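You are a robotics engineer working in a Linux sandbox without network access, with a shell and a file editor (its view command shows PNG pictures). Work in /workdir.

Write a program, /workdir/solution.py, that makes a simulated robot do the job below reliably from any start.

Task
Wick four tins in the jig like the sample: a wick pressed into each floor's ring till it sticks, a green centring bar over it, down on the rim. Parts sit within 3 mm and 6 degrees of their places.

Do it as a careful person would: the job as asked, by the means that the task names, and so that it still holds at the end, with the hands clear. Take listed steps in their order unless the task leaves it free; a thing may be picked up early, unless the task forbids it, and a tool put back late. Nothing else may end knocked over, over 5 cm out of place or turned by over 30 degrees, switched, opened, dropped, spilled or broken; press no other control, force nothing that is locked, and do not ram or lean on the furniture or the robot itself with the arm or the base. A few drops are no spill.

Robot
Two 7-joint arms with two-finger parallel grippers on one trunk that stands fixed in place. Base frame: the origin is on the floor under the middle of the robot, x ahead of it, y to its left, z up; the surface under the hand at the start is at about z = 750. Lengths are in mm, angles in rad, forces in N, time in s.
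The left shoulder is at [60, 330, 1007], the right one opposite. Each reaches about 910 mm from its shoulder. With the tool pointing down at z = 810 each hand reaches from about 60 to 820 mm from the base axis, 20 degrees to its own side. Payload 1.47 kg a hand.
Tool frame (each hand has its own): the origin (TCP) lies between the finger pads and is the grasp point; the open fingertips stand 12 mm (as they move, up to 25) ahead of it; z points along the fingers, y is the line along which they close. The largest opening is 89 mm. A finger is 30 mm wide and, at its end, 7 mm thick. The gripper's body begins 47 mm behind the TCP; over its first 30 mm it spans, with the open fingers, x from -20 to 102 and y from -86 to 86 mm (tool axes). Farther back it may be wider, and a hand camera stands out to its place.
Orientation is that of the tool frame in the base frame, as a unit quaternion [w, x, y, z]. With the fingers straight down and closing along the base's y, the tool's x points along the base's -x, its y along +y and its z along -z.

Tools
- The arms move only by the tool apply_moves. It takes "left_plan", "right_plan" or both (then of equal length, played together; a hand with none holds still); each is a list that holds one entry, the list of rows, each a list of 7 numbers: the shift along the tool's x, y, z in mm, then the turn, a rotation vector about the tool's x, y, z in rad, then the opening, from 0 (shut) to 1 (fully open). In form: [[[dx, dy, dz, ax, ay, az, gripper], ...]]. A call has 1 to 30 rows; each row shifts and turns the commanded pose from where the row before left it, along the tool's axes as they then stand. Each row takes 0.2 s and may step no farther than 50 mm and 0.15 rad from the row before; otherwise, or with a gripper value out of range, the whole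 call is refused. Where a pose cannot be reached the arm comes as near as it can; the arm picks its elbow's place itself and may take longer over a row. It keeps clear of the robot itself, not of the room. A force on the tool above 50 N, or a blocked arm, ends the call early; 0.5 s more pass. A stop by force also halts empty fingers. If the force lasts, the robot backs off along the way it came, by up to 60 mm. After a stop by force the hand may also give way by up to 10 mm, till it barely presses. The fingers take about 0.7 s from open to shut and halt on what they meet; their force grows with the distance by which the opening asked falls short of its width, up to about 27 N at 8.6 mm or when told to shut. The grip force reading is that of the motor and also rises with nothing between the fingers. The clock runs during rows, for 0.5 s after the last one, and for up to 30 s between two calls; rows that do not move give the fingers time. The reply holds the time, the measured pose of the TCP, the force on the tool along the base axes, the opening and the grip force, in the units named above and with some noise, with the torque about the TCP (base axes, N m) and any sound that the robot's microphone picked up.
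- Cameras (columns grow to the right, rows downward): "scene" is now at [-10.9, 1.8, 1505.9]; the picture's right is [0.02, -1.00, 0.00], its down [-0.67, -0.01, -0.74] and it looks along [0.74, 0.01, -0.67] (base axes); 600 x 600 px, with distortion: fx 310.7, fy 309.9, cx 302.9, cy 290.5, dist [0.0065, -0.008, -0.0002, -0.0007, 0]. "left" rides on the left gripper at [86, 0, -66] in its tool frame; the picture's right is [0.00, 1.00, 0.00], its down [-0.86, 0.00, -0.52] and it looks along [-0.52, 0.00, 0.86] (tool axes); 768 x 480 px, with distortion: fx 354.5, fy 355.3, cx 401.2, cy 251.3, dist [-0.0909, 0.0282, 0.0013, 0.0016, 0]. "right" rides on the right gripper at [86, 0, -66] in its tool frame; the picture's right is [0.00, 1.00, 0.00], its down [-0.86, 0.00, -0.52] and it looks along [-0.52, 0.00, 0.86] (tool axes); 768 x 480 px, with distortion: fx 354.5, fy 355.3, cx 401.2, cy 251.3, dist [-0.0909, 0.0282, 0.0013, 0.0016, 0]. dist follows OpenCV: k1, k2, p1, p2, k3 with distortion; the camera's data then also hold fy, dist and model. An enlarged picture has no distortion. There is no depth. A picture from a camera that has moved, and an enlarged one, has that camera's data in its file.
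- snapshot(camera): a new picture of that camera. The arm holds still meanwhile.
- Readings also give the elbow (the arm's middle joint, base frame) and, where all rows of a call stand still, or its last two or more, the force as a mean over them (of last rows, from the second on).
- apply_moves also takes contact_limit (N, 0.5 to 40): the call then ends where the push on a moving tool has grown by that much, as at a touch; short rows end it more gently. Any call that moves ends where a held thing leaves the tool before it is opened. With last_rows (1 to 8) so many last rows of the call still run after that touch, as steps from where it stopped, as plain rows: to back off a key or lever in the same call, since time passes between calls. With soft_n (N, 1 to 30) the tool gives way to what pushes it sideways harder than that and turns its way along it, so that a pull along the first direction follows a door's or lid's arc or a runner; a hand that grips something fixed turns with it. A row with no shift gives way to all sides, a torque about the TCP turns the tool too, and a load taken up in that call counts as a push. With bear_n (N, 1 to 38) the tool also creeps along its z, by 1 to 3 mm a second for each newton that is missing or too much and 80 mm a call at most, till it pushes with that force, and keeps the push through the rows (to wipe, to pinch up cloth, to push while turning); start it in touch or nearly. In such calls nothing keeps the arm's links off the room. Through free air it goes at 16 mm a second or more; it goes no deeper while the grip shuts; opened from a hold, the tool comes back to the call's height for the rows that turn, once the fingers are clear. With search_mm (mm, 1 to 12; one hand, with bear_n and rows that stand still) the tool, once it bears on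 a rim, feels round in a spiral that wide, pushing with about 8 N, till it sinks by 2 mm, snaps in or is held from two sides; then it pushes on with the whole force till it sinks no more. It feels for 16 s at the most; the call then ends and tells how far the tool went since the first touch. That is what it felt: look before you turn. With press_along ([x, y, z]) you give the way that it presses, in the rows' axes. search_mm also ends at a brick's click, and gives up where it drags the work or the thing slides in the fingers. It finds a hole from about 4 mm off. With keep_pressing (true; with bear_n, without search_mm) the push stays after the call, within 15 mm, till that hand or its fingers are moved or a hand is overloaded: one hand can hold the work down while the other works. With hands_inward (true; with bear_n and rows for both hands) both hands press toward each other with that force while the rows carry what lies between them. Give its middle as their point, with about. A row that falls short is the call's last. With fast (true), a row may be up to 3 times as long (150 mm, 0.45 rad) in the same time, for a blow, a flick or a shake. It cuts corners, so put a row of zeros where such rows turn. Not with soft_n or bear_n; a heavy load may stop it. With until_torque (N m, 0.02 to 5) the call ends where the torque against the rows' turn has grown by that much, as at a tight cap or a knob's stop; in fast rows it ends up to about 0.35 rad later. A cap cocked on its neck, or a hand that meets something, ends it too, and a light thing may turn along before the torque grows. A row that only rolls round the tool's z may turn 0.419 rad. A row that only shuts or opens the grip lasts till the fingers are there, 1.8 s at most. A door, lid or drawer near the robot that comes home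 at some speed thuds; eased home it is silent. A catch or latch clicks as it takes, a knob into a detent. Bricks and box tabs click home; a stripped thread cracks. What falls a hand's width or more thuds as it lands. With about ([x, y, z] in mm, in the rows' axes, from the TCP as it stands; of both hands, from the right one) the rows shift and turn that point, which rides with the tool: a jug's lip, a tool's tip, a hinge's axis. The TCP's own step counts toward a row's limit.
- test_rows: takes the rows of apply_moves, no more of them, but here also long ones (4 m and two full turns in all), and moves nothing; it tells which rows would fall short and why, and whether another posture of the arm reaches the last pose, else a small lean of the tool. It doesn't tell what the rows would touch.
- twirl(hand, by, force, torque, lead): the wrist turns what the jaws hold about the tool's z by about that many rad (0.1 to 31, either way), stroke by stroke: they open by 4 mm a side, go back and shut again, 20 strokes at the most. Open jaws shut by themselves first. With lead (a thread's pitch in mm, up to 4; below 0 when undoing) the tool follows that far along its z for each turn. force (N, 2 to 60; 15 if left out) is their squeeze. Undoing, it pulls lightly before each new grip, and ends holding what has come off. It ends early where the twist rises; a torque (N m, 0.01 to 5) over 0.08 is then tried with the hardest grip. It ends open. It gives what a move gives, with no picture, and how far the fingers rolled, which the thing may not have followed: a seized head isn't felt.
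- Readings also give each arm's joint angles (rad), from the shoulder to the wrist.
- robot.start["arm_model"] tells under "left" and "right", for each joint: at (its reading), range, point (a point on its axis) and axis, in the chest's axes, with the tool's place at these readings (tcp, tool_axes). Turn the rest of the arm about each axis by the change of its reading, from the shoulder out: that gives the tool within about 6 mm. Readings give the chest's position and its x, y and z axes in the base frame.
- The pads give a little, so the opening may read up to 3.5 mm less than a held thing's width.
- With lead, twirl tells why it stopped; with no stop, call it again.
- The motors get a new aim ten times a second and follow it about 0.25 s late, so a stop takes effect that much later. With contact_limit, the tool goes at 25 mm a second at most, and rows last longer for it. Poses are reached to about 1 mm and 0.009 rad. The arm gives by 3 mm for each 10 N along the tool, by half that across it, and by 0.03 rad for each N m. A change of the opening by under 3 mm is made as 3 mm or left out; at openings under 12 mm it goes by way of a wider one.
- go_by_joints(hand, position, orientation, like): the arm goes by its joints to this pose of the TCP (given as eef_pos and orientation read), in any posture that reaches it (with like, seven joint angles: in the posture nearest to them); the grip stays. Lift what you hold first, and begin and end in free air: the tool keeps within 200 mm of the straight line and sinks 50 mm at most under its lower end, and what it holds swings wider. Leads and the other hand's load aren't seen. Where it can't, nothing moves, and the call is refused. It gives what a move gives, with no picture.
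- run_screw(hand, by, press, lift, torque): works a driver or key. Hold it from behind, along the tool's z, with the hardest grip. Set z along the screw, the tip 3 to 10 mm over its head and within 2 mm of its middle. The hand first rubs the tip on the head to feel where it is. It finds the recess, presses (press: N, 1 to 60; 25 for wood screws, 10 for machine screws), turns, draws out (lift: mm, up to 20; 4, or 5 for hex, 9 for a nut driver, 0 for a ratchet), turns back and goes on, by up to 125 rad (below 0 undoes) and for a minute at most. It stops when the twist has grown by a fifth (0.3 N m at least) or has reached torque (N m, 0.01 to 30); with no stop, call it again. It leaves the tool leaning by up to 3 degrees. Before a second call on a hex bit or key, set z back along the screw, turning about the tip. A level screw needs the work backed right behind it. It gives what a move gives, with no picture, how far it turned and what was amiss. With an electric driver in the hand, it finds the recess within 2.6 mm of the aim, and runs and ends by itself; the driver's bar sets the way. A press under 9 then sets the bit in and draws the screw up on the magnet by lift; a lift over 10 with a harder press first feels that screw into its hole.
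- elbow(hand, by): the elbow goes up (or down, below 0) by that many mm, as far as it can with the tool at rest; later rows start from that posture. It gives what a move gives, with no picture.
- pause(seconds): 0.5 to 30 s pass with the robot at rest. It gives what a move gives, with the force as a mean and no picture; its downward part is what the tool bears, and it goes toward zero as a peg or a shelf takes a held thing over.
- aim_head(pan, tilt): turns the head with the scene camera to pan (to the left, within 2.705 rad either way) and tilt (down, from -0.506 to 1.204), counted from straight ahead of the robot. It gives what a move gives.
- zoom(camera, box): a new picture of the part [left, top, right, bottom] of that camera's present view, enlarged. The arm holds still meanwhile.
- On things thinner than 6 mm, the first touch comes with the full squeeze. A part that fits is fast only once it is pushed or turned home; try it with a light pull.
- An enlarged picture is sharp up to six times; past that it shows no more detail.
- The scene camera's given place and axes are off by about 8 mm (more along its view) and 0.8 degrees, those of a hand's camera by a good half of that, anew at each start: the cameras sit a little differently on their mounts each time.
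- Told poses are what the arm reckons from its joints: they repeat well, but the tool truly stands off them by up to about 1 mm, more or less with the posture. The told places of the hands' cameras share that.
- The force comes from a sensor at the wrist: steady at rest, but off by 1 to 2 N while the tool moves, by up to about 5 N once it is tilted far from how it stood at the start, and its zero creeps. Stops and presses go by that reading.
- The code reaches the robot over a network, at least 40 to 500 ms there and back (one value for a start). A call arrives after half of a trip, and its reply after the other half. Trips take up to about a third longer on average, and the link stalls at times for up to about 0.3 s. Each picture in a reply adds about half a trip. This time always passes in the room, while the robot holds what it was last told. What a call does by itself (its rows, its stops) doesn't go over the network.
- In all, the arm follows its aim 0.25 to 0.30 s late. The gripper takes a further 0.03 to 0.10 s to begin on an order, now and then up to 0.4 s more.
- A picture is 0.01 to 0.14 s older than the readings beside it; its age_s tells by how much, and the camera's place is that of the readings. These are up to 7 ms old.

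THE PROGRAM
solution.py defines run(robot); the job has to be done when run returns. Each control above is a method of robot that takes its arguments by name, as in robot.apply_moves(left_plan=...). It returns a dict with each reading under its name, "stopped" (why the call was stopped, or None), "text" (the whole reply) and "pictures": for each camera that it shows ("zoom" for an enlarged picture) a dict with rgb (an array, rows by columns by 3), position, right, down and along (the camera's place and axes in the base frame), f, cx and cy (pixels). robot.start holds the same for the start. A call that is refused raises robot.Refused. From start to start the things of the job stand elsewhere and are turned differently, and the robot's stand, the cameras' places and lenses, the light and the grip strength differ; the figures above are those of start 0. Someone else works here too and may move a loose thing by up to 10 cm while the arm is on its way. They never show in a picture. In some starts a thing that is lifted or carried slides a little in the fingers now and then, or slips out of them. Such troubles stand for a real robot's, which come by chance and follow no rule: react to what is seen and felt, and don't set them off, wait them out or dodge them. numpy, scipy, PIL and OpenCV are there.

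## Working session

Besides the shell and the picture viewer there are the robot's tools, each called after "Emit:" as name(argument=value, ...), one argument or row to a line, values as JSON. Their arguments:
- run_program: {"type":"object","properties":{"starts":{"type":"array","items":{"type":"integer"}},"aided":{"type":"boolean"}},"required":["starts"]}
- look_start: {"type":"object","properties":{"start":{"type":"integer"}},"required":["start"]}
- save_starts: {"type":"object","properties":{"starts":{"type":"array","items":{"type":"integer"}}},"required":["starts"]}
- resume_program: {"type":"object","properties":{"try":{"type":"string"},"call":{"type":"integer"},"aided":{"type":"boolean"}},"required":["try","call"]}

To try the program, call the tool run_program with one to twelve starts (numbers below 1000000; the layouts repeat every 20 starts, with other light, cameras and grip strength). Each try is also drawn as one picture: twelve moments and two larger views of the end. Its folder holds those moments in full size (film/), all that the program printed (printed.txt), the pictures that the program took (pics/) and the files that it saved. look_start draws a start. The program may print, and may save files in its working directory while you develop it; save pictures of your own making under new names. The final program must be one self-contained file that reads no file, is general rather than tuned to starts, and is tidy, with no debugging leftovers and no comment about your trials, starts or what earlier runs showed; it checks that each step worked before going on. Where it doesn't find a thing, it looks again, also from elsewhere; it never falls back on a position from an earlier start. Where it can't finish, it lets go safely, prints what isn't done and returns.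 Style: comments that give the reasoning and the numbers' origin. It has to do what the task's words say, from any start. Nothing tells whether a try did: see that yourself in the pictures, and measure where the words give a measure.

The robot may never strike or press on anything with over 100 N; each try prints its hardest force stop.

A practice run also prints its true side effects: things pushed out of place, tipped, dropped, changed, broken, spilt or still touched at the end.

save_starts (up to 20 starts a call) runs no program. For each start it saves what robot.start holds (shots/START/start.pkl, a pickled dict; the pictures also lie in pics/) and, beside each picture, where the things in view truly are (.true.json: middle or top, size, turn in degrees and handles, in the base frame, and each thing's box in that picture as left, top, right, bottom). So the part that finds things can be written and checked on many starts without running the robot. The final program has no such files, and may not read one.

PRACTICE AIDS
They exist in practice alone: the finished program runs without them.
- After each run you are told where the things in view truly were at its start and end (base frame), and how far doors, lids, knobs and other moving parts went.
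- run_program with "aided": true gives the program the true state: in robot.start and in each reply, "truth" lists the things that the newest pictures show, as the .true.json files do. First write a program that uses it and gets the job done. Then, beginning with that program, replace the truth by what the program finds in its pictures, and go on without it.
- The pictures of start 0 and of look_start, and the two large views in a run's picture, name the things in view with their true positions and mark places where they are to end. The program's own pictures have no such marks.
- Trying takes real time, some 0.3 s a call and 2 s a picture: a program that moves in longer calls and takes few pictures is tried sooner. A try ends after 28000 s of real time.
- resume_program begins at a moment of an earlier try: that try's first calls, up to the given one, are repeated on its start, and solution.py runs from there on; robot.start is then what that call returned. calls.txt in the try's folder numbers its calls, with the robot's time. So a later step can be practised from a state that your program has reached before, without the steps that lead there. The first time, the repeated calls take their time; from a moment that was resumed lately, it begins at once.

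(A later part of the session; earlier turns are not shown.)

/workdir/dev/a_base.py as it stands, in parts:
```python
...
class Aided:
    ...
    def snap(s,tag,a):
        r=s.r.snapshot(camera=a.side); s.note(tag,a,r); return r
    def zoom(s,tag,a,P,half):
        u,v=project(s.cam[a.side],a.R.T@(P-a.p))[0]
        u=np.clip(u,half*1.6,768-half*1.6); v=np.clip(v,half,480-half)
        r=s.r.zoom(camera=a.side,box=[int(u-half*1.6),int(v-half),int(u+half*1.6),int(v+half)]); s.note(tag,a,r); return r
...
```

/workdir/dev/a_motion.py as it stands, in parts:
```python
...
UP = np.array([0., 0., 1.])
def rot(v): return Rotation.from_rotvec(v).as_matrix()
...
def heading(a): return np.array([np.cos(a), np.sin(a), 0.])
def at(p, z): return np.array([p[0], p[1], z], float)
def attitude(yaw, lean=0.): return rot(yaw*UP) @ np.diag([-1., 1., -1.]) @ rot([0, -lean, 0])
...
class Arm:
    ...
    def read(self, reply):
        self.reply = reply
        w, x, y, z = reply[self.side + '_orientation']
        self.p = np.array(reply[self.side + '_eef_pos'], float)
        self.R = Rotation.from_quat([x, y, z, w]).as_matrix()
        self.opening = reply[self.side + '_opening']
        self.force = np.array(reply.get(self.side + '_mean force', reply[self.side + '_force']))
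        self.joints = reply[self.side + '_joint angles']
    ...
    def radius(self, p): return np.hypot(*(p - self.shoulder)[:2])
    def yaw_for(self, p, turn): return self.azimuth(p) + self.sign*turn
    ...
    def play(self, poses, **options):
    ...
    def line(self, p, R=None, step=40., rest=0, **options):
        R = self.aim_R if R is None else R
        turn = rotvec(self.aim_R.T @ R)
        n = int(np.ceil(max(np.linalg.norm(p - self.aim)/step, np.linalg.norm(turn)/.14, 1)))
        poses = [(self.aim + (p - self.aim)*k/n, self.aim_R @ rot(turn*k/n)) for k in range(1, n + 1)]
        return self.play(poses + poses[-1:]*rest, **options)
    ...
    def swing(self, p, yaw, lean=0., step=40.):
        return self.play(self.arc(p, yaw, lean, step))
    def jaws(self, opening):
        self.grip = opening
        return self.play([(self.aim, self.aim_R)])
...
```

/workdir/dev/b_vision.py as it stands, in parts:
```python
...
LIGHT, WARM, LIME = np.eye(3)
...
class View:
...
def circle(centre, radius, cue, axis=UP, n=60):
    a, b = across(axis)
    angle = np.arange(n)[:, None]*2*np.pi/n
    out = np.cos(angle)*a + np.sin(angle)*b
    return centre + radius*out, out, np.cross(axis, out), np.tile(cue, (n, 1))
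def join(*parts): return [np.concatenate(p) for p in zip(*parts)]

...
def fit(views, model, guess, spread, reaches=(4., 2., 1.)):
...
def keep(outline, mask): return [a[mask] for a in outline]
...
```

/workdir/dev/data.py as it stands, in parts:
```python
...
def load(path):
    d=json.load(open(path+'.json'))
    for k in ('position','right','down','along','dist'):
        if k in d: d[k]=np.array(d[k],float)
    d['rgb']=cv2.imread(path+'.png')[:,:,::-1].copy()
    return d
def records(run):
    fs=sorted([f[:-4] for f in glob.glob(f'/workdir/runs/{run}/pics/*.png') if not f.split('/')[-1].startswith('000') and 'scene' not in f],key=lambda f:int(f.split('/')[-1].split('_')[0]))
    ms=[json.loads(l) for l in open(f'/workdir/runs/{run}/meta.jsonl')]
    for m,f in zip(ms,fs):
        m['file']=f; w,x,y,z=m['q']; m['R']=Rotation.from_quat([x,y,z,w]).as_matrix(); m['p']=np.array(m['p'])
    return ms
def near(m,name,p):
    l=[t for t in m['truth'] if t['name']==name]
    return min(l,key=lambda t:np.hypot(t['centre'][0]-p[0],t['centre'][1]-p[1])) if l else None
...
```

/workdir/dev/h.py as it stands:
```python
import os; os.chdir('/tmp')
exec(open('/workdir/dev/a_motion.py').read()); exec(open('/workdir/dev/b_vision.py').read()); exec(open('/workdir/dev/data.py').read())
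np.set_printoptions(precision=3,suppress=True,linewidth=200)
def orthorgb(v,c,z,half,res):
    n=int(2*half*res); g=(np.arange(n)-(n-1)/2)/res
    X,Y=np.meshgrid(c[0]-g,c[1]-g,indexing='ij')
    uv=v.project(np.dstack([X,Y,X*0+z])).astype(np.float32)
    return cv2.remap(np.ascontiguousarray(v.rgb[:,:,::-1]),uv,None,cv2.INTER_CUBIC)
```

View /workdir/pics/a.png

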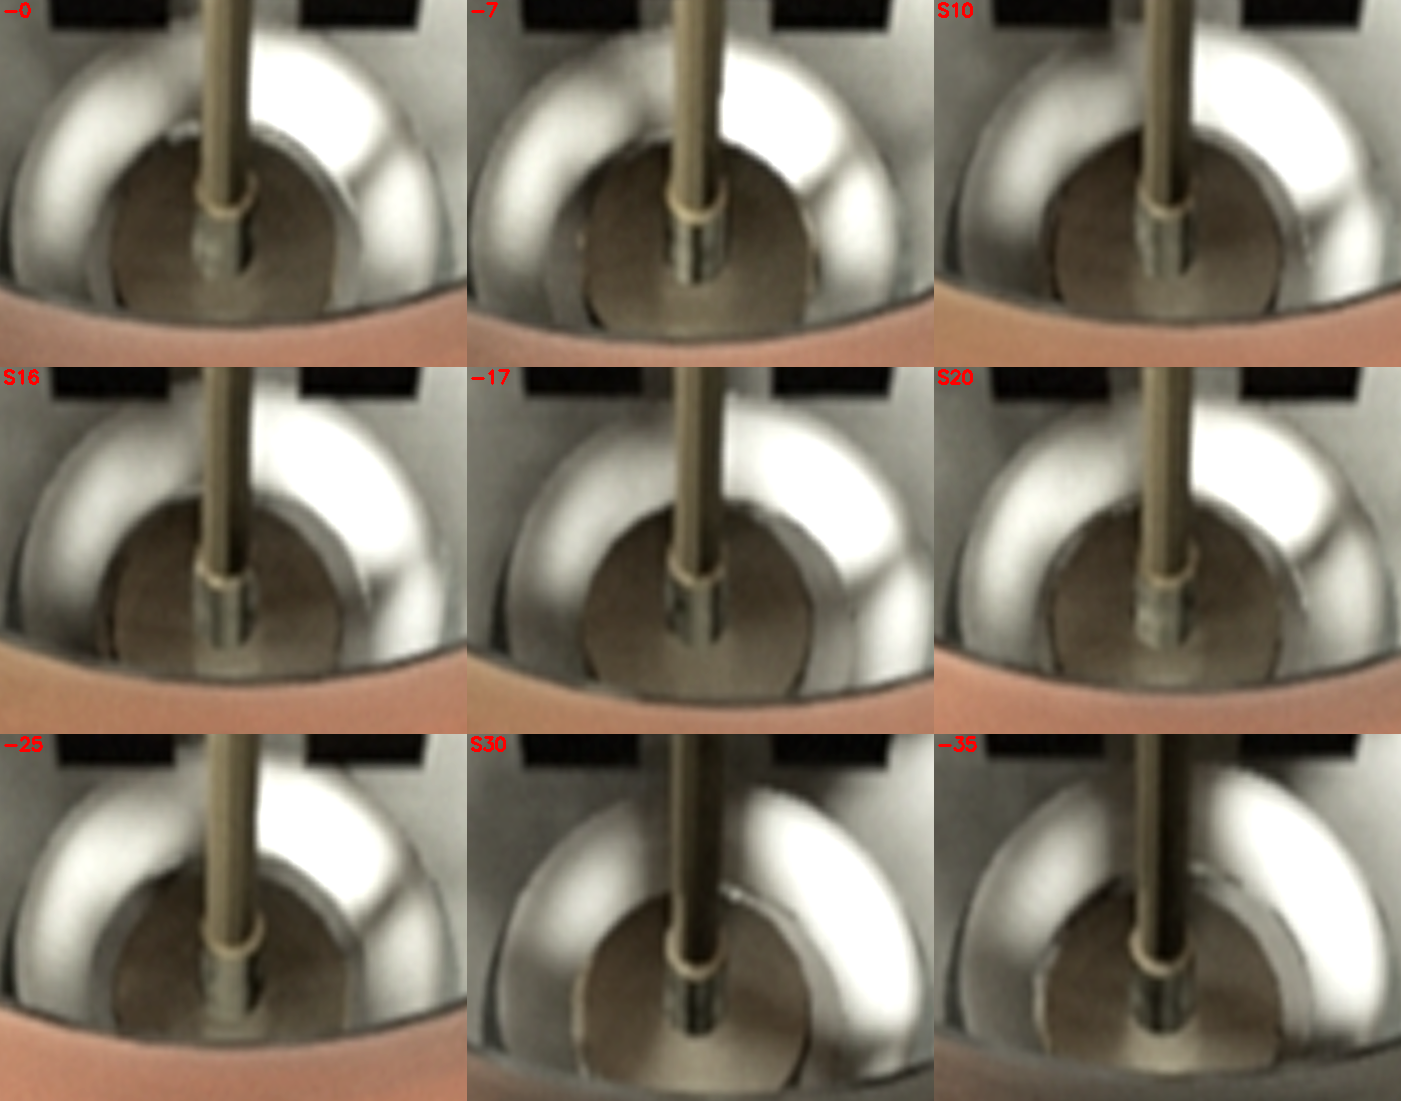

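```bash
cd /workdir; cat > dev/t3.py <<'E'
exec(open('/workdir/dev/h.py').read())
ms=records('024_start59'); fix=np.array([-2.9,-1.17,-.6,.009,-.001,-.006])
V=lambda m:View(load(m['file']),m['p'],m['R'],m['opening'],fix)
res="----------SSSSSSS---SSS-------SS--------"
r=[m for m in ms if m['tag']=='rim']
def tab(m):
    v=V(m)
    def model(x,v):
        o=circle(m['p']+m['R']@x,7.4,-LIGHT,axis=-m['R'][:,2]); return keep(o,o[1]@(m['R'][:,0])<.1)
    x,s=fit([v],model,[-.7,0,61.5],[2,2,.01],(1.5,.7,.5)); return x[:2]
for n in range(40):
    a,b=r[2*n:2*n+2]
    print(n,res[n],[near(m,'tabbed wick',m['p'])['tilt'] for m in (a,b)],[near(m,'tabbed wick',m['p'])['yaw'] for m in (a,b)],tab(b).round(1),end=' | ' if n%2==0 else '\n')
E
python dev/t3.py
```

```text
0 - [0, 0] [-42.0, -43.0] [-0.5  0.4] | 1 - [1, 1] [-43.0, -43.0] [-0.8  0.7]
2 - [1, 1] [-43.0, -44.0] [0.1 1. ] | 3 - [1, 1] [-44.0, -44.0] [-1.  -0.1]
4 - [1, 1] [-44.0, -45.0] [0.7 0.8] | 5 - [1, 1] [-45.0, -46.0] [-0.7  0. ]
6 - [1, 1] [-46.0, -46.0] [-0.3  0.5] | 7 - [1, 1] [-47.0, -47.0] [-0.5  0.3]
8 - [1, 1] [-48.0, -49.0] [0.3 0.5] | 9 - [1, 1] [-49.0, -50.0] [-1.2 -0.1]
10 S [0, 0] [-52.0, -52.0] [0.1 0.7] | 11 S [0, 0] [-52.0, -52.0] [ 1.  -0.3]
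12 S [0, 0] [-52.0, -51.0] [0.9 0.3] | 13 S [0, 0] [-51.0, -51.0] [0.6 0.5]
14 S [0, 0] [-51.0, -51.0] [0.7 0.2] | 15 S [0, 0] [-50.0, -50.0] [0.1 0.6]
16 S [0, 0] [-50.0, -49.0] [-0.1  0.2] | 17 - [0, 0] [-49.0, -48.0] [1.  0.5]
18 - [0, 0] [-48.0, -48.0] [0.2 0.5] | 19 - [0, 1] [-48.0, -47.0] [0.6 0. ]
20 S [0, 0] [-33.0, -32.0] [0.3 0.7] | 21 S [0, 0] [-32.0, -31.0] [0.2 0.6]
22 S [0, 0] [-30.0, -30.0] [-1.1  0.7] | 23 - [0, 0] [-29.0, -28.0] [-0.7  0. ]
24 - [0, 0] [-28.0, -26.0] [0.1 0.2] | 25 - [0, 1] [-26.0, -24.0] [-0.4  0.3]
26 - [1, 1] [-23.0, -21.0] [-1.1  1.2] | 27 - [1, 1] [-21.0, -20.0] [0.4 0.8]
28 - [1, 1] [-20.0, -19.0] [-0.6  0.3] | 29 - [1, 1] [-19.0, -19.0] [-0.2  0.5]
30 S [0, 0] [-65.0, -65.0] [-0.  -0.4] | 31 S [0, 0] [-64.0, -63.0] [-0.6 -1.1]
32 - [0, 0] [-62.0, -61.0] [-0.9 -0.5] | 33 - [0, 1] [-60.0, -58.0] [-0.7  0. ]
34 - [1, 1] [-58.0, -55.0] [-0.3 -0.8] | 35 - [1, 1] [-55.0, -54.0] [0.1 0.9]
36 - [1, 1] [-54.0, -54.0] [-0.9  0.1] | 37 - [1, 1] [-54.0, -54.0] [-0.9 -0.3]
38 - [1, 1] [-54.0, -54.0] [-0.1 -0.4] | 39 - [1, 1] [-54.0, -53.0] [-0.3 -1.1]
```

```bash
cd /workdir; cat > dev/e2.py <<'E'
FIX=np.array([-2.9,-1.17,-.6,.009,-.001,-.006])
def run(robot):
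    s=Aided(robot); L,Rt=s.L,s.Rt
    T=s.truth
    tins,wicks,bars=[[np.array(t['centre']) for t in T if t['name']==n] for n in('candle tin','tabbed wick','centring bar')]
    park=np.array([230,-560,1080.]); Rt.swing(park,Rt.yaw_for(park,.7))
    wicks.sort(key=L.radius); tins.sort(key=lambda p:-L.radius(p))
    def lv(name,p): return s.near(name,p,L.reply['truth'])
    def live(name,p): return np.array(lv(name,p)['centre'])
    plans=[[0,1.5,3,6,10,15,1.5,6],[10,1.5,20,3,1,6,15,3],[3,6,1.5,10,3,20,1,6],[6,3,15,1.5,10,1,3,1.5]]
    for C,p,plan in zip(tins,wicks,plans):
        L.grip=.25
        L.swing(at(p,915),L.yaw_for(p,.7)); s.snap('x',L); p=live('tabbed wick',p); L.line(at(p,820)); L.jaws(0.); z0=L.p[2]
        L.line(at(p,915)); L.swing(at(C,915),L.yaw_for(C,.7),step=25); s.snap('x',L); L.line(at(C,870)); C=live('candle tin',C); L.line(at(C,835)); R=attitude(L.yaw_for(C,.7))
        if L.opening<1: print('lost'); L.line(at(C,915)); continue
        L.line(at(C,z0-1),step=4); L.line(at(C,z0-4.2),step=1); L.jaws(.2); L.line(at(C,865)); L.jaws(0.); s.snap('x',L)
        out=[]; sgn=1
        for n in plan:
            W=live('tabbed wick',C); C=live('candle tin',C)
            if lv('tabbed wick',C)['tilt']>2: out.append('fell'); break
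            o=f'{n} o{np.hypot(*(W-C)[:2]):.0f}'
            if n:
                A=W+3.5*R[:,1]
                L.line(at(A,865)); L.line(at(A,855.2),step=2,rest=1)
                L.line(L.aim,rest=20,bear_n=n); f=L.force; zp=L.p[2]; o+=f' {f[2]:.1f}/{np.hypot(*f[:2]):.1f} z{zp:.1f} t{lv("tabbed wick",C)["tilt"]}'
                L.line(at(L.aim,865),step=2)
            for step in (.5,1.5,4,10,25):
                W=live('tabbed wick',C); x=R[:,0]*sgn; sgn=-sgn
                back=16.3+max(2.5,step*1.5)
                L.line(at(W-back*x+3.5*R[:,1],865)); L.line(at(L.aim,846),step=10)
                L.line(at(W-10.3*x+3.5*R[:,1],846),step=step)
                tw,tt=lv('tabbed wick',C)['tilt'],lv('candle tin',C)['tilt']; C=live('candle tin',C)
                L.play([(L.aim-k*2*x,R) for k in range(1,5)]+[(at(L.aim-9*x,865),R)])
                o+=f' [{tw}/{tt}]'
                if tw-tt>1: break
            out.append(o)
        print('\n'.join(out)+'\n')
        L.line(at(C,915))
E
cat dev/a_motion.py dev/b_vision.py dev/a_base.py dev/e2.py > solution.py
```

```text
(no output)
```

Emit:
run_program(
  starts=[59],
  aided=true,
)

```text
start 59: the program ran to its end; ended at 595 s after 283 calls; force stops 0; side effects: none; picture: runs/025_start59/film.png
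truly, at the start (base frame, mm): wicking jig middle [515.0, 140.0, 761.0], turned -90.0 degrees; candle tin middle [331.0, 216.0, 771.0], turned -157.0 degrees; tabbed wick middle [523.0, -27.0, 796.0], turned -89.0 degrees; centring bar middle [369.0, 104.0, 758.0], turned 113.0 degrees; candle tin middle [489.0, 405.0, 771.0], turned -144.0 degrees; tabbed wick middle [524.0, -65.0, 796.0], turned -89.0 degrees; centring bar middle [365.0, -165.0, 758.0], turned 75.0 degrees; candle tin middle [482.0, 306.0, 771.0], turned -73.0 degrees; tabbed wick middle [524.0, -103.0, 796.0], turned -89.0 degrees; centring bar middle [427.0, -119.0, 758.0], turned 73.0 degrees; candle tin middle [393.0, 401.0, 771.0], turned 89.0 degrees; tabbed wick middle [525.0, -141.0, 796.0], turned -89.0 degrees; centring bar middle [404.0, -32.0, 758.0], turned 156.0 degrees; wick plate middle [521.0, -84.0, 754.0], turned -89.0 degrees; sample board middle [735.0, 157.0, 793.0], turned -94.0 degrees; spray button middle [825.0, 206.0, 854.0], slid to -0.0 (shut 0.0, open 4.0)
truly, at the end (base frame, mm): wicking jig middle [515.0, 140.0, 761.0], turned -90.0 degrees; candle tin middle [335.0, 215.0, 771.0], turned -157.0 degrees; tabbed wick middle [496.0, 411.0, 791.0], turned -42.0 degrees; centring bar middle [369.0, 104.0, 758.0], turned 113.0 degrees; candle tin middle [495.0, 411.0, 771.0], turned -143.0 degrees; tabbed wick middle [502.0, 289.0, 788.0], turned -58.0 degrees; centring bar middle [365.0, -165.0, 758.0], turned 75.0 degrees; candle tin middle [486.0, 305.0, 771.0], turned -73.0 degrees; tabbed wick middle [422.0, 386.0, 788.0], turned -42.0 degrees; centring bar middle [427.0, -119.0, 758.0], turned 73.0 degrees; candle tin middle [402.0, 396.0, 771.0], turned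 89.0 degrees; tabbed wick middle [336.0, 214.0, 791.0], turned -40.0 degrees; centring bar middle [404.0, -32.0, 758.0], turned 156.0 degrees; wick plate middle [521.0, -84.0, 754.0], turned -89.0 degrees; sample board middle [735.0, 157.0, 793.0], turned -94.0 degrees
truly, parts that move: spray button slides from 0 (shut) to 4 (open) mm: -0 at the start, -0 to -0 on the way, -0 at the end
0 o0 [5/0]
1.5 o0 1.4/0.1 z853.5 t0 [0/0] [0/0] [0/0] [0/0] [0/0]
3 o0 2.9/0.2 z852.9 t0 [6/0]
6 o0 3.1/0.3 z838.5 t1 [5/0]
10 o1 5.0/0.4 z828.0 t2 [5/0]
15 o1 8.2/0.5 z819.8 t4 [5/0]
1.5 o0 1.4/0.1 z853.0 t0 [5/0]
6 o0 3.2/0.3 z839.4 t2 [5/0]

10 o0 5.2/0.3 z829.2 t1 [5/0]
1.5 o0 1.4/0.1 z852.7 t1 [5/0]
20 o0 7.8/0.9 z788.5 t31 [37/0]
fell

3 o1 1.8/0.2 z847.2 t0 [5/0]
6 o0 3.0/0.3 z838.5 t1 [5/0]
1.5 o0 1.4/0.2 z853.5 t0 [0/0] [2/0]
10 o1 5.0/0.5 z828.7 t1 [5/0]
3 o0 2.8/0.2 z853.0 t0 [6/0]
20 o0 7.2/0.6 z786.0 t29 [36/0]
fell

6 o0 4.1/0.1 z845.1 t0 [5/0]
3 o1 2.6/0.2 z852.8 t0 [5/0]
15 o1 8.2/0.7 z820.3 t3 [5/0]
1.5 o1 1.4/0.4 z852.9 t0 [5/0]
10 o1 4.8/0.3 z827.9 t2 [5/0]
1 o1 0.9/0.3 z853.1 t0 [5/0]
3 o1 1.7/0.4 z846.2 t0 [5/0]
1.5 o1 1.5/0.4 z853.2 t0 [5/0]
```

View /workdir/runs/025_start59/film.png

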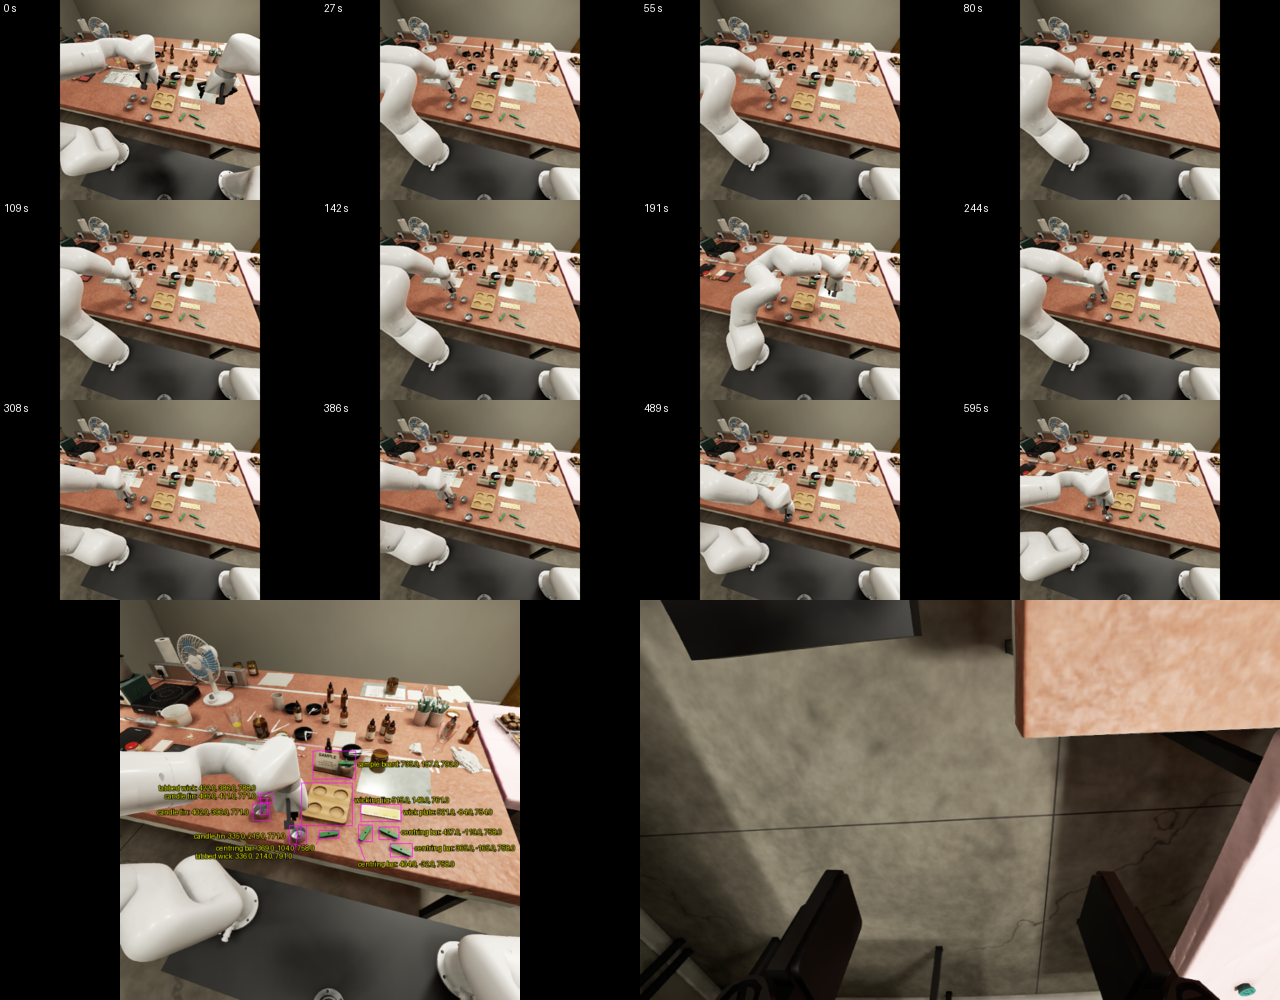

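```bash
cd /workdir; grep -n -A2 "bear_n" runs/025_start59/log.txt | sed 's/J=\[[^]]*\]//' | cut -c1-260 | head -24
```

```text
23:  l t=40.6 n=21 aim=[486.3 407.2 855.2] got=[486.4 406.9 853.5] F=[0.02 0.13 1.42] op=0.0  {'bear_n': 1.5} None []
24-  l t=42.5 n=6 aim=[486.3 407.2 865. ] got=[486.4 407.1 864.9] F=[-0.2  0.1  0. ] op=0.0  {} None []
25-  l t=43.4 n=1 aim=[474.2 392.8 865. ] got=[474.1 392.  864.5] F=[-0.1  0.1  0.2] op=0.0  {} None []
--
47:  l t=79.5 n=21 aim=[491.4 412.2 855.1] got=[492.3 412.  852.9] F=[-0.07  0.23  2.86] op=0.0  {'bear_n': 3} None []
48-  l t=81.6 n=7 aim=[491.4 412.2 865. ] got=[491.8 411.7 863.6] F=[ 0.1  0.4 -0.2] op=0.0  {} None []
49-  l t=82.5 n=1 aim=[503.4 426.7 865. ] got=[502.8 427.5 864.6] F=[0.2 0.3 0.1] op=0.0  {} None []
--
55:  l t=97.3 n=21 aim=[491.3 412.3 855.2] got=[491.9 411.9 838.5] F=[0.2  0.19 3.06] op=0.0  {'bear_n': 6} None []
56-  l t=100.8 n=14 aim=[491.3 412.3 865. ] got=[491.2 412.7 863.7] F=[ 0.2  0.1 -0.2] op=0.0  {} None []
57-  l t=101.7 n=1 aim=[479.2 398.8 865. ] got=[478.9 398.5 865.2] F=[-0.1  0.2 -0.3] op=0.0  {} None []
--
63:  l t=116.5 n=21 aim=[491.3 413.2 855.2] got=[493.3 413.9 828. ] F=[-0.38 -0.03  4.99] op=0.0  {'bear_n': 10} None []
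64-  l t=121.0 n=19 aim=[491.3 413.2 865. ] got=[491.6 413.3 860.4] F=[ 0.1  0.1 -0.1] op=0.0  {} None []
65-  l t=121.8 n=1 aim=[504.4 427.7 865. ] got=[504.  427.7 864.8] F=[ 0.4  0.2 -0.3] op=0.0  {} None []
--
71:  l t=136.6 n=21 aim=[492.2 413.2 855.2] got=[495.3 413.5 819.8] F=[-0.46 -0.08  8.23] op=0.0  {'bear_n': 15} None []
72-  l t=141.9 n=23 aim=[492.2 413.2 865. ] got=[492.5 413.2 859.5] F=[-0.1 -0.1 -0.2] op=0.0  {} None []
73-  l t=142.8 n=1 aim=[480.2 398.8 865. ] got=[479.8 399.  864. ] F=[0.  0.2 0. ] op=0.0  {} None []
--
79:  l t=157.6 n=21 aim=[492.3 413.4 855.2] got=[492.2 413.8 853. ] F=[0.12 0.08 1.45] op=0.0  {'bear_n': 1.5} None []
80-  l t=159.5 n=6 aim=[492.3 413.4 865. ] got=[492.5 413.3 864.9] F=[ 0.2  0.2 -0.3] op=0.0  {} None []
81-  l t=160.4 n=1 aim=[504.4 427.7 865. ] got=[504.1 427.8 864.3] F=[ 0.1 -0.2 -0.2] op=0.0  {} None []
--
```

```bash
cd /workdir; cat > dev/e3.py <<'E'
FIX=np.array([-2.9,-1.17,-.6,.009,-.001,-.006])
def run(robot):
    s=Aided(robot); L,Rt=s.L,s.Rt
    T=s.truth
    tins,wicks,bars=[[np.array(t['centre']) for t in T if t['name']==n] for n in('candle tin','tabbed wick','centring bar')]
    park=np.array([230,-560,1080.]); Rt.swing(park,Rt.yaw_for(park,.7))
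    wicks.sort(key=L.radius); tins.sort(key=lambda p:p[1])
    def lv(name,p): return s.near(name,p,L.reply['truth'])
    def live(name,p): return np.array(lv(name,p)['centre'])
    def Z(tag,P,half): return View(s.zoom(tag,L,P,half)['pictures']['zoom'],L.p,L.R,L.opening,FIX)
    def rim(C):
        x,sup=fit([Z('rim',at(C,785),140)],lambda x,v:circle(x,28.5,WARM,n=90),at(C,791.4),[5,5,.05],(4,2,1)); return x
    def tabmodel(x,v):
        o=circle(x,7.4,WARM); return keep(o,o[1]@(L.R[:,0])<.5)
    tilts=[(0,0),(0,15),(0,0),(15,0),(0,0),(0,-15),(0,0),(-15,0),(0,0),(0,35),(0,0),(35,0),(0,0),(0,0)]
    for C,p in list(zip(tins,wicks))[:3]:
        home=p.copy(); out=[]
        L.grip=.25
        L.swing(at(p,915),L.yaw_for(p,.7)); s.snap('x',L); p=live('tabbed wick',p); L.line(at(p,820))
        for tx,ty in tilts:
            L.jaws(0.); z0=L.p[2]
            x,sup=fit([Z('tab',at(p,765),80)],tabmodel,at(p,758.9),[3,3,.05],(3,1.5,.7)); tab=L.R.T@(x-L.p); axis=L.R.T@UP
            L.line(at(p,910)); L.swing(at(C,910),L.yaw_for(C,.7),step=30)
            if not out: s.snap('x',L)
            R0=attitude(L.yaw_for(C,.7)); R=R0@rot([tx/1e3,ty/1e3,0])
            if L.opening<1: out.append('lost'); break
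            L.line(at(C,z0+15),R,step=20); C=rim(live('candle tin',C)); A=C-L.R@tab
            L.line(at(A,z0-3.4),step=2,rest=2); t0=lv('tabbed wick',C)['tilt']
            L.line(L.aim,rest=15,bear_n=1.5); f=L.force; zp=L.p[2]; tilt=R0.T@(L.R@axis)
            L.line(at(L.aim,z0+9),step=3); stuck=live('candle tin',C)[2]>775
            out.append(f'{tx},{ty}: {1e3*tilt[0]:.0f},{1e3*tilt[1]:.0f} t{t0} {f[2]:.1f}/{np.hypot(*f[:2]):.1f} z{zp-z0:.1f} {"S" if stuck else "-"}')
            for j in range(4):
                if not stuck: break
                L.line(at(L.aim,zp-.4),step=3); Rt_=R@rot([0,.06*(-1)**j,0]); L.line(L.aim+(R-Rt_)@tab,Rt_); L.line(at(A,z0+9),R,step=3)
                stuck=live('candle tin',C)[2]>775
            if stuck: out.append('still'); L.line(at(C,z0-4),step=2); break
            L.line(at(C,910)); L.swing(at(home,910),L.yaw_for(home,.7),step=30); L.line(at(home,z0+5),step=25); L.line(at(home,z0+.3),step=2)
            if L.opening<1: out.append('lost'); break
            L.jaws(.25); s.snap('x',L); p=live('tabbed wick',home); L.line(at(p,820))
        print(' | '.join(out))
        L.jaws(.25); L.line(at(L.aim,915))
E
cat dev/a_motion.py dev/b_vision.py dev/a_base.py dev/e3.py > solution.py
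```

```text
(no output)
```

Emit:
run_program(
  starts=[59],
  aided=true,
)

```text
start 59: the program ran to its end; ended at 273 s after 155 calls; force stops 0; side effects: none; picture: runs/026_start59/film.png
truly, at the start (base frame, mm): wicking jig middle [515.0, 140.0, 761.0], turned -90.0 degrees; candle tin middle [331.0, 216.0, 771.0], turned -157.0 degrees; tabbed wick middle [523.0, -27.0, 796.0], turned -89.0 degrees; centring bar middle [369.0, 104.0, 758.0], turned 113.0 degrees; candle tin middle [489.0, 405.0, 771.0], turned -144.0 degrees; tabbed wick middle [524.0, -65.0, 796.0], turned -89.0 degrees; centring bar middle [365.0, -165.0, 758.0], turned 75.0 degrees; candle tin middle [482.0, 306.0, 771.0], turned -73.0 degrees; tabbed wick middle [524.0, -103.0, 796.0], turned -89.0 degrees; centring bar middle [427.0, -119.0, 758.0], turned 73.0 degrees; candle tin middle [393.0, 401.0, 771.0], turned 89.0 degrees; tabbed wick middle [525.0, -141.0, 796.0], turned -89.0 degrees; centring bar middle [404.0, -32.0, 758.0], turned 156.0 degrees; wick plate middle [521.0, -84.0, 754.0], turned -89.0 degrees; sample board middle [735.0, 157.0, 793.0], turned -94.0 degrees; spray button middle [825.0, 206.0, 854.0], slid to -0.0 (shut 0.0, open 4.0)
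truly, at the end (base frame, mm): wicking jig middle [515.0, 140.0, 761.0], turned -90.0 degrees; candle tin middle [331.0, 217.0, 771.0], turned -157.0 degrees; tabbed wick middle [486.0, 2.0, 754.0], turned 179.0 degrees; centring bar middle [369.0, 104.0, 758.0], turned 113.0 degrees; candle tin middle [489.0, 405.0, 771.0], turned -144.0 degrees; tabbed wick middle [542.0, 92.0, 800.0], turned -38.0 degrees; centring bar middle [365.0, -165.0, 758.0], turned 75.0 degrees; candle tin middle [482.0, 306.0, 771.0], turned -73.0 degrees; tabbed wick middle [535.0, -60.0, 762.0], turned -7.0 degrees; centring bar middle [427.0, -119.0, 758.0], turned 73.0 degrees; candle tin middle [393.0, 400.0, 771.0], turned 89.0 degrees; tabbed wick middle [525.0, -140.0, 796.0], turned -89.0 degrees; centring bar middle [404.0, -32.0, 758.0], turned 156.0 degrees; wick plate middle [521.0, -83.0, 754.0], turned -89.0 degrees; metal sheet middle [729.0, -138.0, 751.0], turned -93.0 degrees; candle jar middle [789.0, -51.0, 798.0], turned -20.0 degrees
truly, parts that move: spray button slides from 0 (shut) to 4 (open) mm: -0 at the start, -0 to -0 on the way, -0 at the end
0,0: 4,-5 t0 1.4/0.3 z-5.5 - | 0,15: -16,-0 t1 1.1/0.1 z-5.7 - | lost
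lost
0,0: -2,1 t0 1.6/0.4 z-5.3 S | 0,15: -8,-1 t1 1.1/0.2 z-5.6 - | 0,0: 6,-3 t0 1.3/0.1 z-5.7 - | 15,0: 1,18 t1 1.2/0.2 z-5.8 - | 0,0: 2,3 t0 1.6/0.2 z-3.7 - | 0,-15: 10,-4 t1 1.0/0.3 z-5.2 - | lost
```

```bash
cd /workdir; grep -n -B2 "left the tool" runs/026_start59/log.txt runs/019_start59/log.txt runs/022_start59/log.txt | sed 's/J=\[[^]]*\]//; s/runs\///; s/_start59\/log.txt//' | cut -c1-190; grep -c "op=2" runs/026_start59/log.txt
```

```text
026-39-PIC tab
026-40-  l t=62.2 n=3 aim=[523. -27. 910.] got=[522.9 -26.8 909.6] F=[ 0.2  0.2 -0.1] op=2.3  {} None []
026:41:  l t=63.9 n=11 aim=[331.6 216.1 910. ] got=[444.9 101.6 909.3] F=[-0.1 -0.1  0.1] op=0.0  {} stopped in row 6 (left hand): the held thing left the tool; the commanded pose is now the
--
026-48-PIC tab
026-49-  l t=72.2 n=3 aim=[524. -65. 910.] got=[523.6 -64.5 908.6] F=[-0.2  0.  -0.6] op=2.3  {} None []
026:50:  l t=74.7 n=15 aim=[482. 306. 910.] got=[536.9 155.7 909.9] F=[-0.2  0.2  0. ] op=0.0  {} stopped in row 9 (left hand): the held thing left the tool; the commanded pose is now the me
--
026-150-  l t=258.9 n=3 aim=[393.8 400.4 910. ] got=[394.1 400.5 910. ] F=[ 0.1  0.  -0.1] op=2.3  {} None []
026-151-  l t=264.3 n=23 aim=[ 524. -103.  910.] got=[ 523.4 -104.   908.2] F=[-0.4 -0.3 -0.3] op=2.3  {} None []
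026:152:  l t=265.8 n=4 aim=[ 524.  -103.   824.1] got=[ 526.8 -105.3  855.5] F=[ 0.3 -0.3 -0.8] op=0.0  {} stopped in row 4 (left hand): the held thing left the tool; the commanded pose is 
--
019-443-  l t=900.8 n=5 aim=[331. 216. 900.] got=[330.4 215.9 899.4] F=[ 0.4 -0.4 -0.3] op=88.9  {} None []
019-444-  l t=902.1 n=3 aim=[331. 216. 796.] got=[331.8 216.9 800.6] F=[-0.1  2.6  9.8] op=90.1  {} None []
019:445:  l t=904.0 n=1 aim=[331.1 216.2 796.8] got=[331.  215.5 798.2] F=[-0.05  0.12  7.12] op=27.7  {} stopped in row 1 (left hand): the held thing left the tool; the commanded pose is no
--
019-453-  l t=921.2 n=3 aim=[ 525. -141.  820.] got=[ 524.9 -141.4  820.6] F=[ 0.4 -0.1 -0.1] op=22.8  {} None []
019-454-  l t=922.3 n=1 aim=[ 525.  -141.1  820.1] got=[ 524.9 -141.4  820.4] F=[ 0.41 -0.16 -0.09] op=2.3  {} None []
019:455:  l t=923.7 n=2 aim=[ 525. -141.  890.] got=[ 525.1 -141.   890.4] F=[ 0.2 -0.2 -0.2] op=0.0  {} stopped in row 2 (left hand): the held thing left the tool; the commanded pose is now
--
022-90-  l t=164.3 n=1 aim=[524.  -65.1 820.1] got=[523.9 -65.  819.9] F=[-0.03 -0.22 -0.08] op=2.3  {} None []
022-91-  l t=165.4 n=2 aim=[524. -65. 900.] got=[523.6 -64.9 899.2] F=[ 0.4 -0.1 -0.7] op=2.3  {} None []
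022:92:  l t=167.4 n=11 aim=[482. 306. 900.] got=[530.9 175.4 900.2] F=[ 0.1 -0.3  0. ] op=0.0  {} stopped in row 7 (left hand): the held thing left the tool; the commanded pose is now the m
--
022-127-  l t=264.8 n=2 aim=[ 524. -103.  820.] got=[ 523.5 -103.2  819.4] F=[-0.3  0.   0. ] op=22.0  {} None []
022-128-  l t=266.1 n=1 aim=[ 523.9 -103.   819.9] got=[ 523.1 -103.5  819.2] F=[-0.23 -0.06  0.16] op=2.3  {} None []
022:129:  l t=267.5 n=3 aim=[ 524. -103.  900.] got=[ 523.8 -103.9  899.7] F=[-0.1 -0.2  0. ] op=0.0  {} stopped in row 3 (left hand): the held thing left the tool; the commanded pose is now
119
```

```bash
cd /workdir; cat > dev/e4.py <<'E'
def run(robot):
    s=Aided(robot); L,Rt=s.L,s.Rt
    T=s.truth; rng=np.random.default_rng(1); csv=open('trials.txt','w')
    tins,wicks,bars=[[np.array(t['centre']) for t in T if t['name']==n] for n in('candle tin','tabbed wick','centring bar')]
    park=np.array([230,-560,1080.]); Rt.swing(park,Rt.yaw_for(park,.7))
    wicks.sort(key=L.radius); tins.sort(key=lambda p:-L.radius(p))
    def lv(name,p): return s.near(name,p,L.reply['truth'])
    def live(name,p): return np.array(lv(name,p)['centre'])
    tab=np.array([0,0,62.])
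    for iw,(C,p) in enumerate(zip(tins,wicks)):
        L.grip=.25
        L.swing(at(p,915),L.yaw_for(p,.7)); s.snap('x',L); p=live('tabbed wick',p); L.line(at(p,820)); L.jaws(0.); z0=L.p[2]-5
        L.line(at(p,905)); L.swing(at(C,905),L.yaw_for(C,.7),step=25); s.snap('x',L); L.line(at(C,870)); C=live('candle tin',C); L.line(at(C,835)); R=attitude(L.yaw_for(C,.7))
        if L.opening<1: print('lost'); L.line(at(C,915)); continue
        def up(): return live('candle tin',C)[2]>772.5
        def tear():
            for j in range(5):
                if not up(): return
                A=L.aim.copy(); L.line(at(A,z0-.6),step=3); Q=R@rot([0,.06*(-1)**j,0]); L.line(L.aim+(R-Q)@tab,Q); L.line(at(A,z0+7),R,step=3)
        def centre(z):
            d=live('candle tin',C)-live('tabbed wick',C); L.line(at(L.p+d,z),R,step=3)
        def setdown():
            centre(z0+3); L.line(at(L.aim,z0+.7),step=1); L.jaws(.2)
        setdown()
        for k in range(20):
            if lv('tabbed wick',C)['tilt']>2: print('fell'); break
            W=live('tabbed wick',C); C=live('candle tin',C)
            if L.p[2]>830: L.grip=.2; L.line(at(W,860),R,rest=2)
            L.line(at(W,815),R,step=15); L.jaws(0.); z0=L.p[2]; ax=L.R.T@UP; ax[1]=0
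            L.line(at(L.aim,z0+6),step=3); was=up(); tear()
            if L.opening<1: print('lost'); break
            mag=rng.choice([0,0,0,6,12]); ang=rng.integers(4)*np.pi/2; want=mag*1e-3*heading(ang)
            n=rng.choice([1.5,1.5,3,8]); end=rng.choice(['pull','release']); rows=rng.choice([4,15])
            centre(z0+4)
            for z in (2.2,1.8,1.4):
                e=R@want-at(L.R@ax,0); Q=rot(np.cross(UP,e))@L.aim_R
                if np.linalg.norm(e)<.002 and z<2: break
                L.line(at(L.aim+(L.aim_R-Q)@tab,z0+z),Q)
            t0=R.T@(L.R@ax)*1e3; off=R.T@(live('tabbed wick',C)-live('candle tin',C))
            L.line(L.aim,rest=int(rows),bear_n=float(n)); f=L.force; zp=L.p[2]; t1=R.T@(L.R@ax)*1e3; ft=lv('tabbed wick',C)['foot_top_z'][0]
            if end=='pull':
                L.line(at(L.aim,z0+8),step=3); stuck=up(); tear(); setdown()
            else:
                L.jaws(.2); L.line(at(L.aim,865),R,step=15); L.jaws(0.); W=live('tabbed wick',C); x=R[:,0]*(-1)**k
                L.line(at(W-18.5*x+3.5*R[:,1],865)); L.line(at(L.aim,846),step=10); L.line(at(W-11.8*x+3.5*R[:,1],846),step=.5)
                stuck=lv('tabbed wick',C)['tilt']-lv('candle tin',C)['tilt']<1
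                L.play([(L.aim-j*1.5*x,R) for j in range(1,6)]+[(at(L.aim-9*x,865),R)])
            csv.write(f'{iw} {k:2} was{int(was)} n{n:3} r{rows:2} {end:7} pre {t0[0]:3.0f} {t0[1]:3.0f} at {t1[0]:3.0f} {t1[1]:3.0f} off {off[0]:4.1f} {off[1]:4.1f} F {f[2]:.1f} {np.hypot(*f[:2]):.1f} z {zp-z0:4.1f} {ft:.0f} {"S" if stuck else "-"}\n'); csv.flush()
        L.jaws(.25) if L.opening>1 else None; L.line(at(L.aim,915))
E
cat dev/a_motion.py dev/b_vision.py dev/a_base.py dev/e4.py > solution.py
```

```text
(no output)
```

Emit:
run_program(
  starts=[59],
  aided=true,
)

```text
start 59: the program ran to its end; ended at 860 s after 635 calls; force stops 0; side effects: none; picture: runs/027_start59/film.png
truly, at the start (base frame, mm): wicking jig middle [515.0, 140.0, 761.0], turned -90.0 degrees; candle tin middle [331.0, 216.0, 771.0], turned -157.0 degrees; tabbed wick middle [523.0, -27.0, 796.0], turned -89.0 degrees; centring bar middle [369.0, 104.0, 758.0], turned 113.0 degrees; candle tin middle [489.0, 405.0, 771.0], turned -144.0 degrees; tabbed wick middle [524.0, -65.0, 796.0], turned -89.0 degrees; centring bar middle [365.0, -165.0, 758.0], turned 75.0 degrees; candle tin middle [482.0, 306.0, 771.0], turned -73.0 degrees; tabbed wick middle [524.0, -103.0, 796.0], turned -89.0 degrees; centring bar middle [427.0, -119.0, 758.0], turned 73.0 degrees; candle tin middle [393.0, 401.0, 771.0], turned 89.0 degrees; tabbed wick middle [525.0, -141.0, 796.0], turned -89.0 degrees; centring bar middle [404.0, -32.0, 758.0], turned 156.0 degrees; wick plate middle [521.0, -84.0, 754.0], turned -89.0 degrees; sample board middle [735.0, 157.0, 793.0], turned -94.0 degrees; spray button middle [825.0, 206.0, 854.0], slid to -0.0 (shut 0.0, open 4.0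)
truly, at the end (base frame, mm): wicking jig middle [515.0, 140.0, 761.0], turned -90.0 degrees; candle tin middle [334.0, 217.0, 771.0], turned -158.0 degrees; tabbed wick middle [557.0, 132.0, 810.0], turned -121.0 degrees; centring bar middle [369.0, 104.0, 758.0], turned 113.0 degrees; candle tin middle [489.0, 405.0, 771.0], turned -144.0 degrees; centring bar middle [365.0, -165.0, 758.0], turned 75.0 degrees; candle tin middle [482.0, 306.0, 771.0], turned -73.0 degrees; tabbed wick middle [390.0, 386.0, 791.0], turned -15.0 degrees; centring bar middle [427.0, -119.0, 758.0], turned 73.0 degrees; candle tin middle [391.0, 386.0, 771.0], turned 86.0 degrees; tabbed wick middle [334.0, 216.0, 791.0], turned -50.0 degrees; centring bar middle [404.0, -32.0, 758.0], turned 156.0 degrees; wick plate middle [521.0, -83.0, 754.0], turned -89.0 degrees; sample board middle [735.0, 157.0, 793.0], turned -94.0 degrees
truly, parts that move: spray button slides from 0 (shut) to 4 (open) mm: -0 at the start, -0 to -0 on the way, -0 at the end
lost
fell
```

```bash
cd /workdir; sort -k1,1 -s runs/027*/trials.txt
```

```text
2  0 was1 n8.0 r 4 release pre -11   0 at  -6   0 off  0.0  0.0 F 7.1 1.6 z -0.6 752 S
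2  1 was1 n8.0 r 4 pull    pre  -1   1 at   1   2 off  0.0  0.0 F 6.7 1.7 z -0.4 753 S
2  2 was1 n1.5 r 4 release pre   2   3 at   3   5 off  0.0  0.0 F 1.1 0.3 z -0.2 753 S
2  3 was1 n3.0 r 4 pull    pre   2  -3 at   2  -3 off  0.0  0.0 F 2.6 0.6 z -0.4 753 -
2  4 was0 n8.0 r15 release pre  -1 -14 at  -1 -14 off -0.6 -0.8 F 7.9 1.9 z -0.6 753 -
2  5 was0 n8.0 r 4 pull    pre  -0  -2 at  -0  -2 off  0.8 -0.6 F 6.9 1.3 z -0.5 753 -
2  6 was0 n8.0 r 4 pull    pre   8   4 at   8   4 off -0.6 -0.8 F 7.2 1.5 z -0.2 753 -
2  7 was0 n1.5 r 4 release pre   1  -4 at  -2  -3 off  0.0  0.0 F 1.4 0.4 z -0.1 753 S
2  8 was1 n1.5 r 4 pull    pre   3  -2 at  -0  -1 off  0.0  0.0 F 1.2 0.4 z -0.1 753 -
2  9 was0 n8.0 r15 release pre  -0  -1 at  -0  -1 off  0.0  0.0 F 7.8 1.6 z -0.2 753 -
2 10 was0 n1.5 r15 release pre  -0  -0 at  -0  -0 off  0.0  0.0 F 1.5 0.3 z -0.3 753 S
2 11 was1 n1.5 r15 pull    pre  -3  -2 at  -3  -2 off  0.0  0.0 F 1.6 0.4 z -0.1 753 S
2 12 was0 n1.5 r 4 pull    pre  -0   1 at  -0   1 off  0.6  0.8 F 0.5 0.2 z -0.2 753 S
2 13 was0 n8.0 r15 pull    pre  -1   3 at  -1   3 off -0.8  0.6 F 7.6 1.6 z -0.2 753 S
2 14 was0 n1.5 r15 pull    pre   5  -6 at   5  -6 off -0.6 -0.8 F 1.4 0.3 z -0.7 752 -
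2 15 was0 n1.5 r 4 pull    pre  -0  -1 at  -0  -1 off -0.8  0.6 F 0.3 0.3 z -0.3 753 S
2 16 was0 n8.0 r 4 release pre  -0  -0 at   0  -0 off -1.4 -0.2 F 6.7 1.4 z -0.3 753 S
2 17 was1 n1.5 r15 pull    pre   0  -0 at   0  -0 off  0.0  0.0 F 1.2 0.3 z  0.0 753 -
2 18 was0 n3.0 r15 release pre   0  11 at   0  11 off  0.0  0.0 F 2.8 0.1 z -1.0 752 -
2 19 was0 n1.5 r15 release pre   5  -5 at   4  -5 off  0.8 -0.6 F 1.4 0.2 z -0.5 753 -
3  0 was0 n8.0 r15 release pre   1   5 at  -3   0 off -1.0 -0.3 F 7.7 1.8 z  0.7 754 -
3  1 was0 n8.0 r 4 pull    pre  -0  -2 at   6  -1 off  0.0  0.0 F 6.9 1.5 z  0.3 753 -
3  2 was0 n1.5 r15 release pre  -0  -2 at   2  -1 off  1.0  0.3 F 1.4 0.3 z -0.7 753 S
3  3 was1 n8.0 r 4 pull    pre  -2 -12 at  -1  -9 off  0.0  0.0 F 7.1 0.9 z -0.6 752 -
3  4 was0 n8.0 r15 pull    pre  -1   4 at   1   7 off  0.7  1.3 F 7.6 0.9 z -0.3 753 -
3  5 was0 n3.0 r15 pull    pre  -1   4 at  -1   4 off  0.0  0.0 F 2.9 0.2 z -0.3 753 -
3  6 was0 n1.5 r15 pull    pre  -0  10 at  -0  10 off -0.3  1.0 F 1.2 0.4 z -0.4 752 -
3  7 was0 n8.0 r15 release pre   2  -8 at   1  -6 off  0.0  0.0 F 7.6 1.2 z -0.4 753 -
3  8 was0 n1.5 r 4 pull    pre  12   0 at  12   0 off -1.0 -0.3 F 0.3 0.3 z -0.7 752 -
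3  9 was0 n1.5 r15 release pre  -0 -12 at  -1 -10 off  0.3 -1.0 F 1.2 0.5 z -0.8 752 -
3 10 was0 n1.5 r 4 release pre  16   1 at  16   1 off  1.0  0.3 F 0.9 0.3 z -0.6 752 -
3 11 was0 n8.0 r15 pull    pre   1 -12 at   1 -10 off  0.3 -1.0 F 7.5 1.0 z -0.6 752 -
3 12 was0 n1.5 r15 pull    pre   0  -4 at   0  -4 off -0.3  1.0 F 1.4 0.2 z -0.4 753 -
3 13 was0 n1.5 r15 release pre   0  -4 at   1 -10 off -0.3  1.0 F 1.4 0.1 z -0.3 753 S
3 14 was1 n8.0 r 4 release pre  -6   2 at  -3   4 off  0.0  0.0 F 6.8 0.7 z -0.1 753 -
3 15 was0 n1.5 r 4 release pre   0  -2 at   2   1 off -1.0 -0.3 F 0.6 0.5 z -0.2 753 S
3 16 was1 n3.0 r15 pull    pre  -3   4 at  -3   4 off  0.0  0.0 F 2.9 0.4 z -0.1 753 -
3 17 was0 n1.5 r 4 release pre   8  -4 at   8  -4 off  1.0  0.3 F 0.2 0.3 z -1.6 752 -
3 18 was0 n3.0 r 4 pull    pre   0  -1 at  -0   1 off  0.3 -1.0 F 2.5 0.5 z -0.4 753 S
3 19 was0 n1.5 r15 pull    pre  -1  -8 at  -1  -8 off  0.0  0.0 F 1.3 0.5 z -0.4 752 -
```

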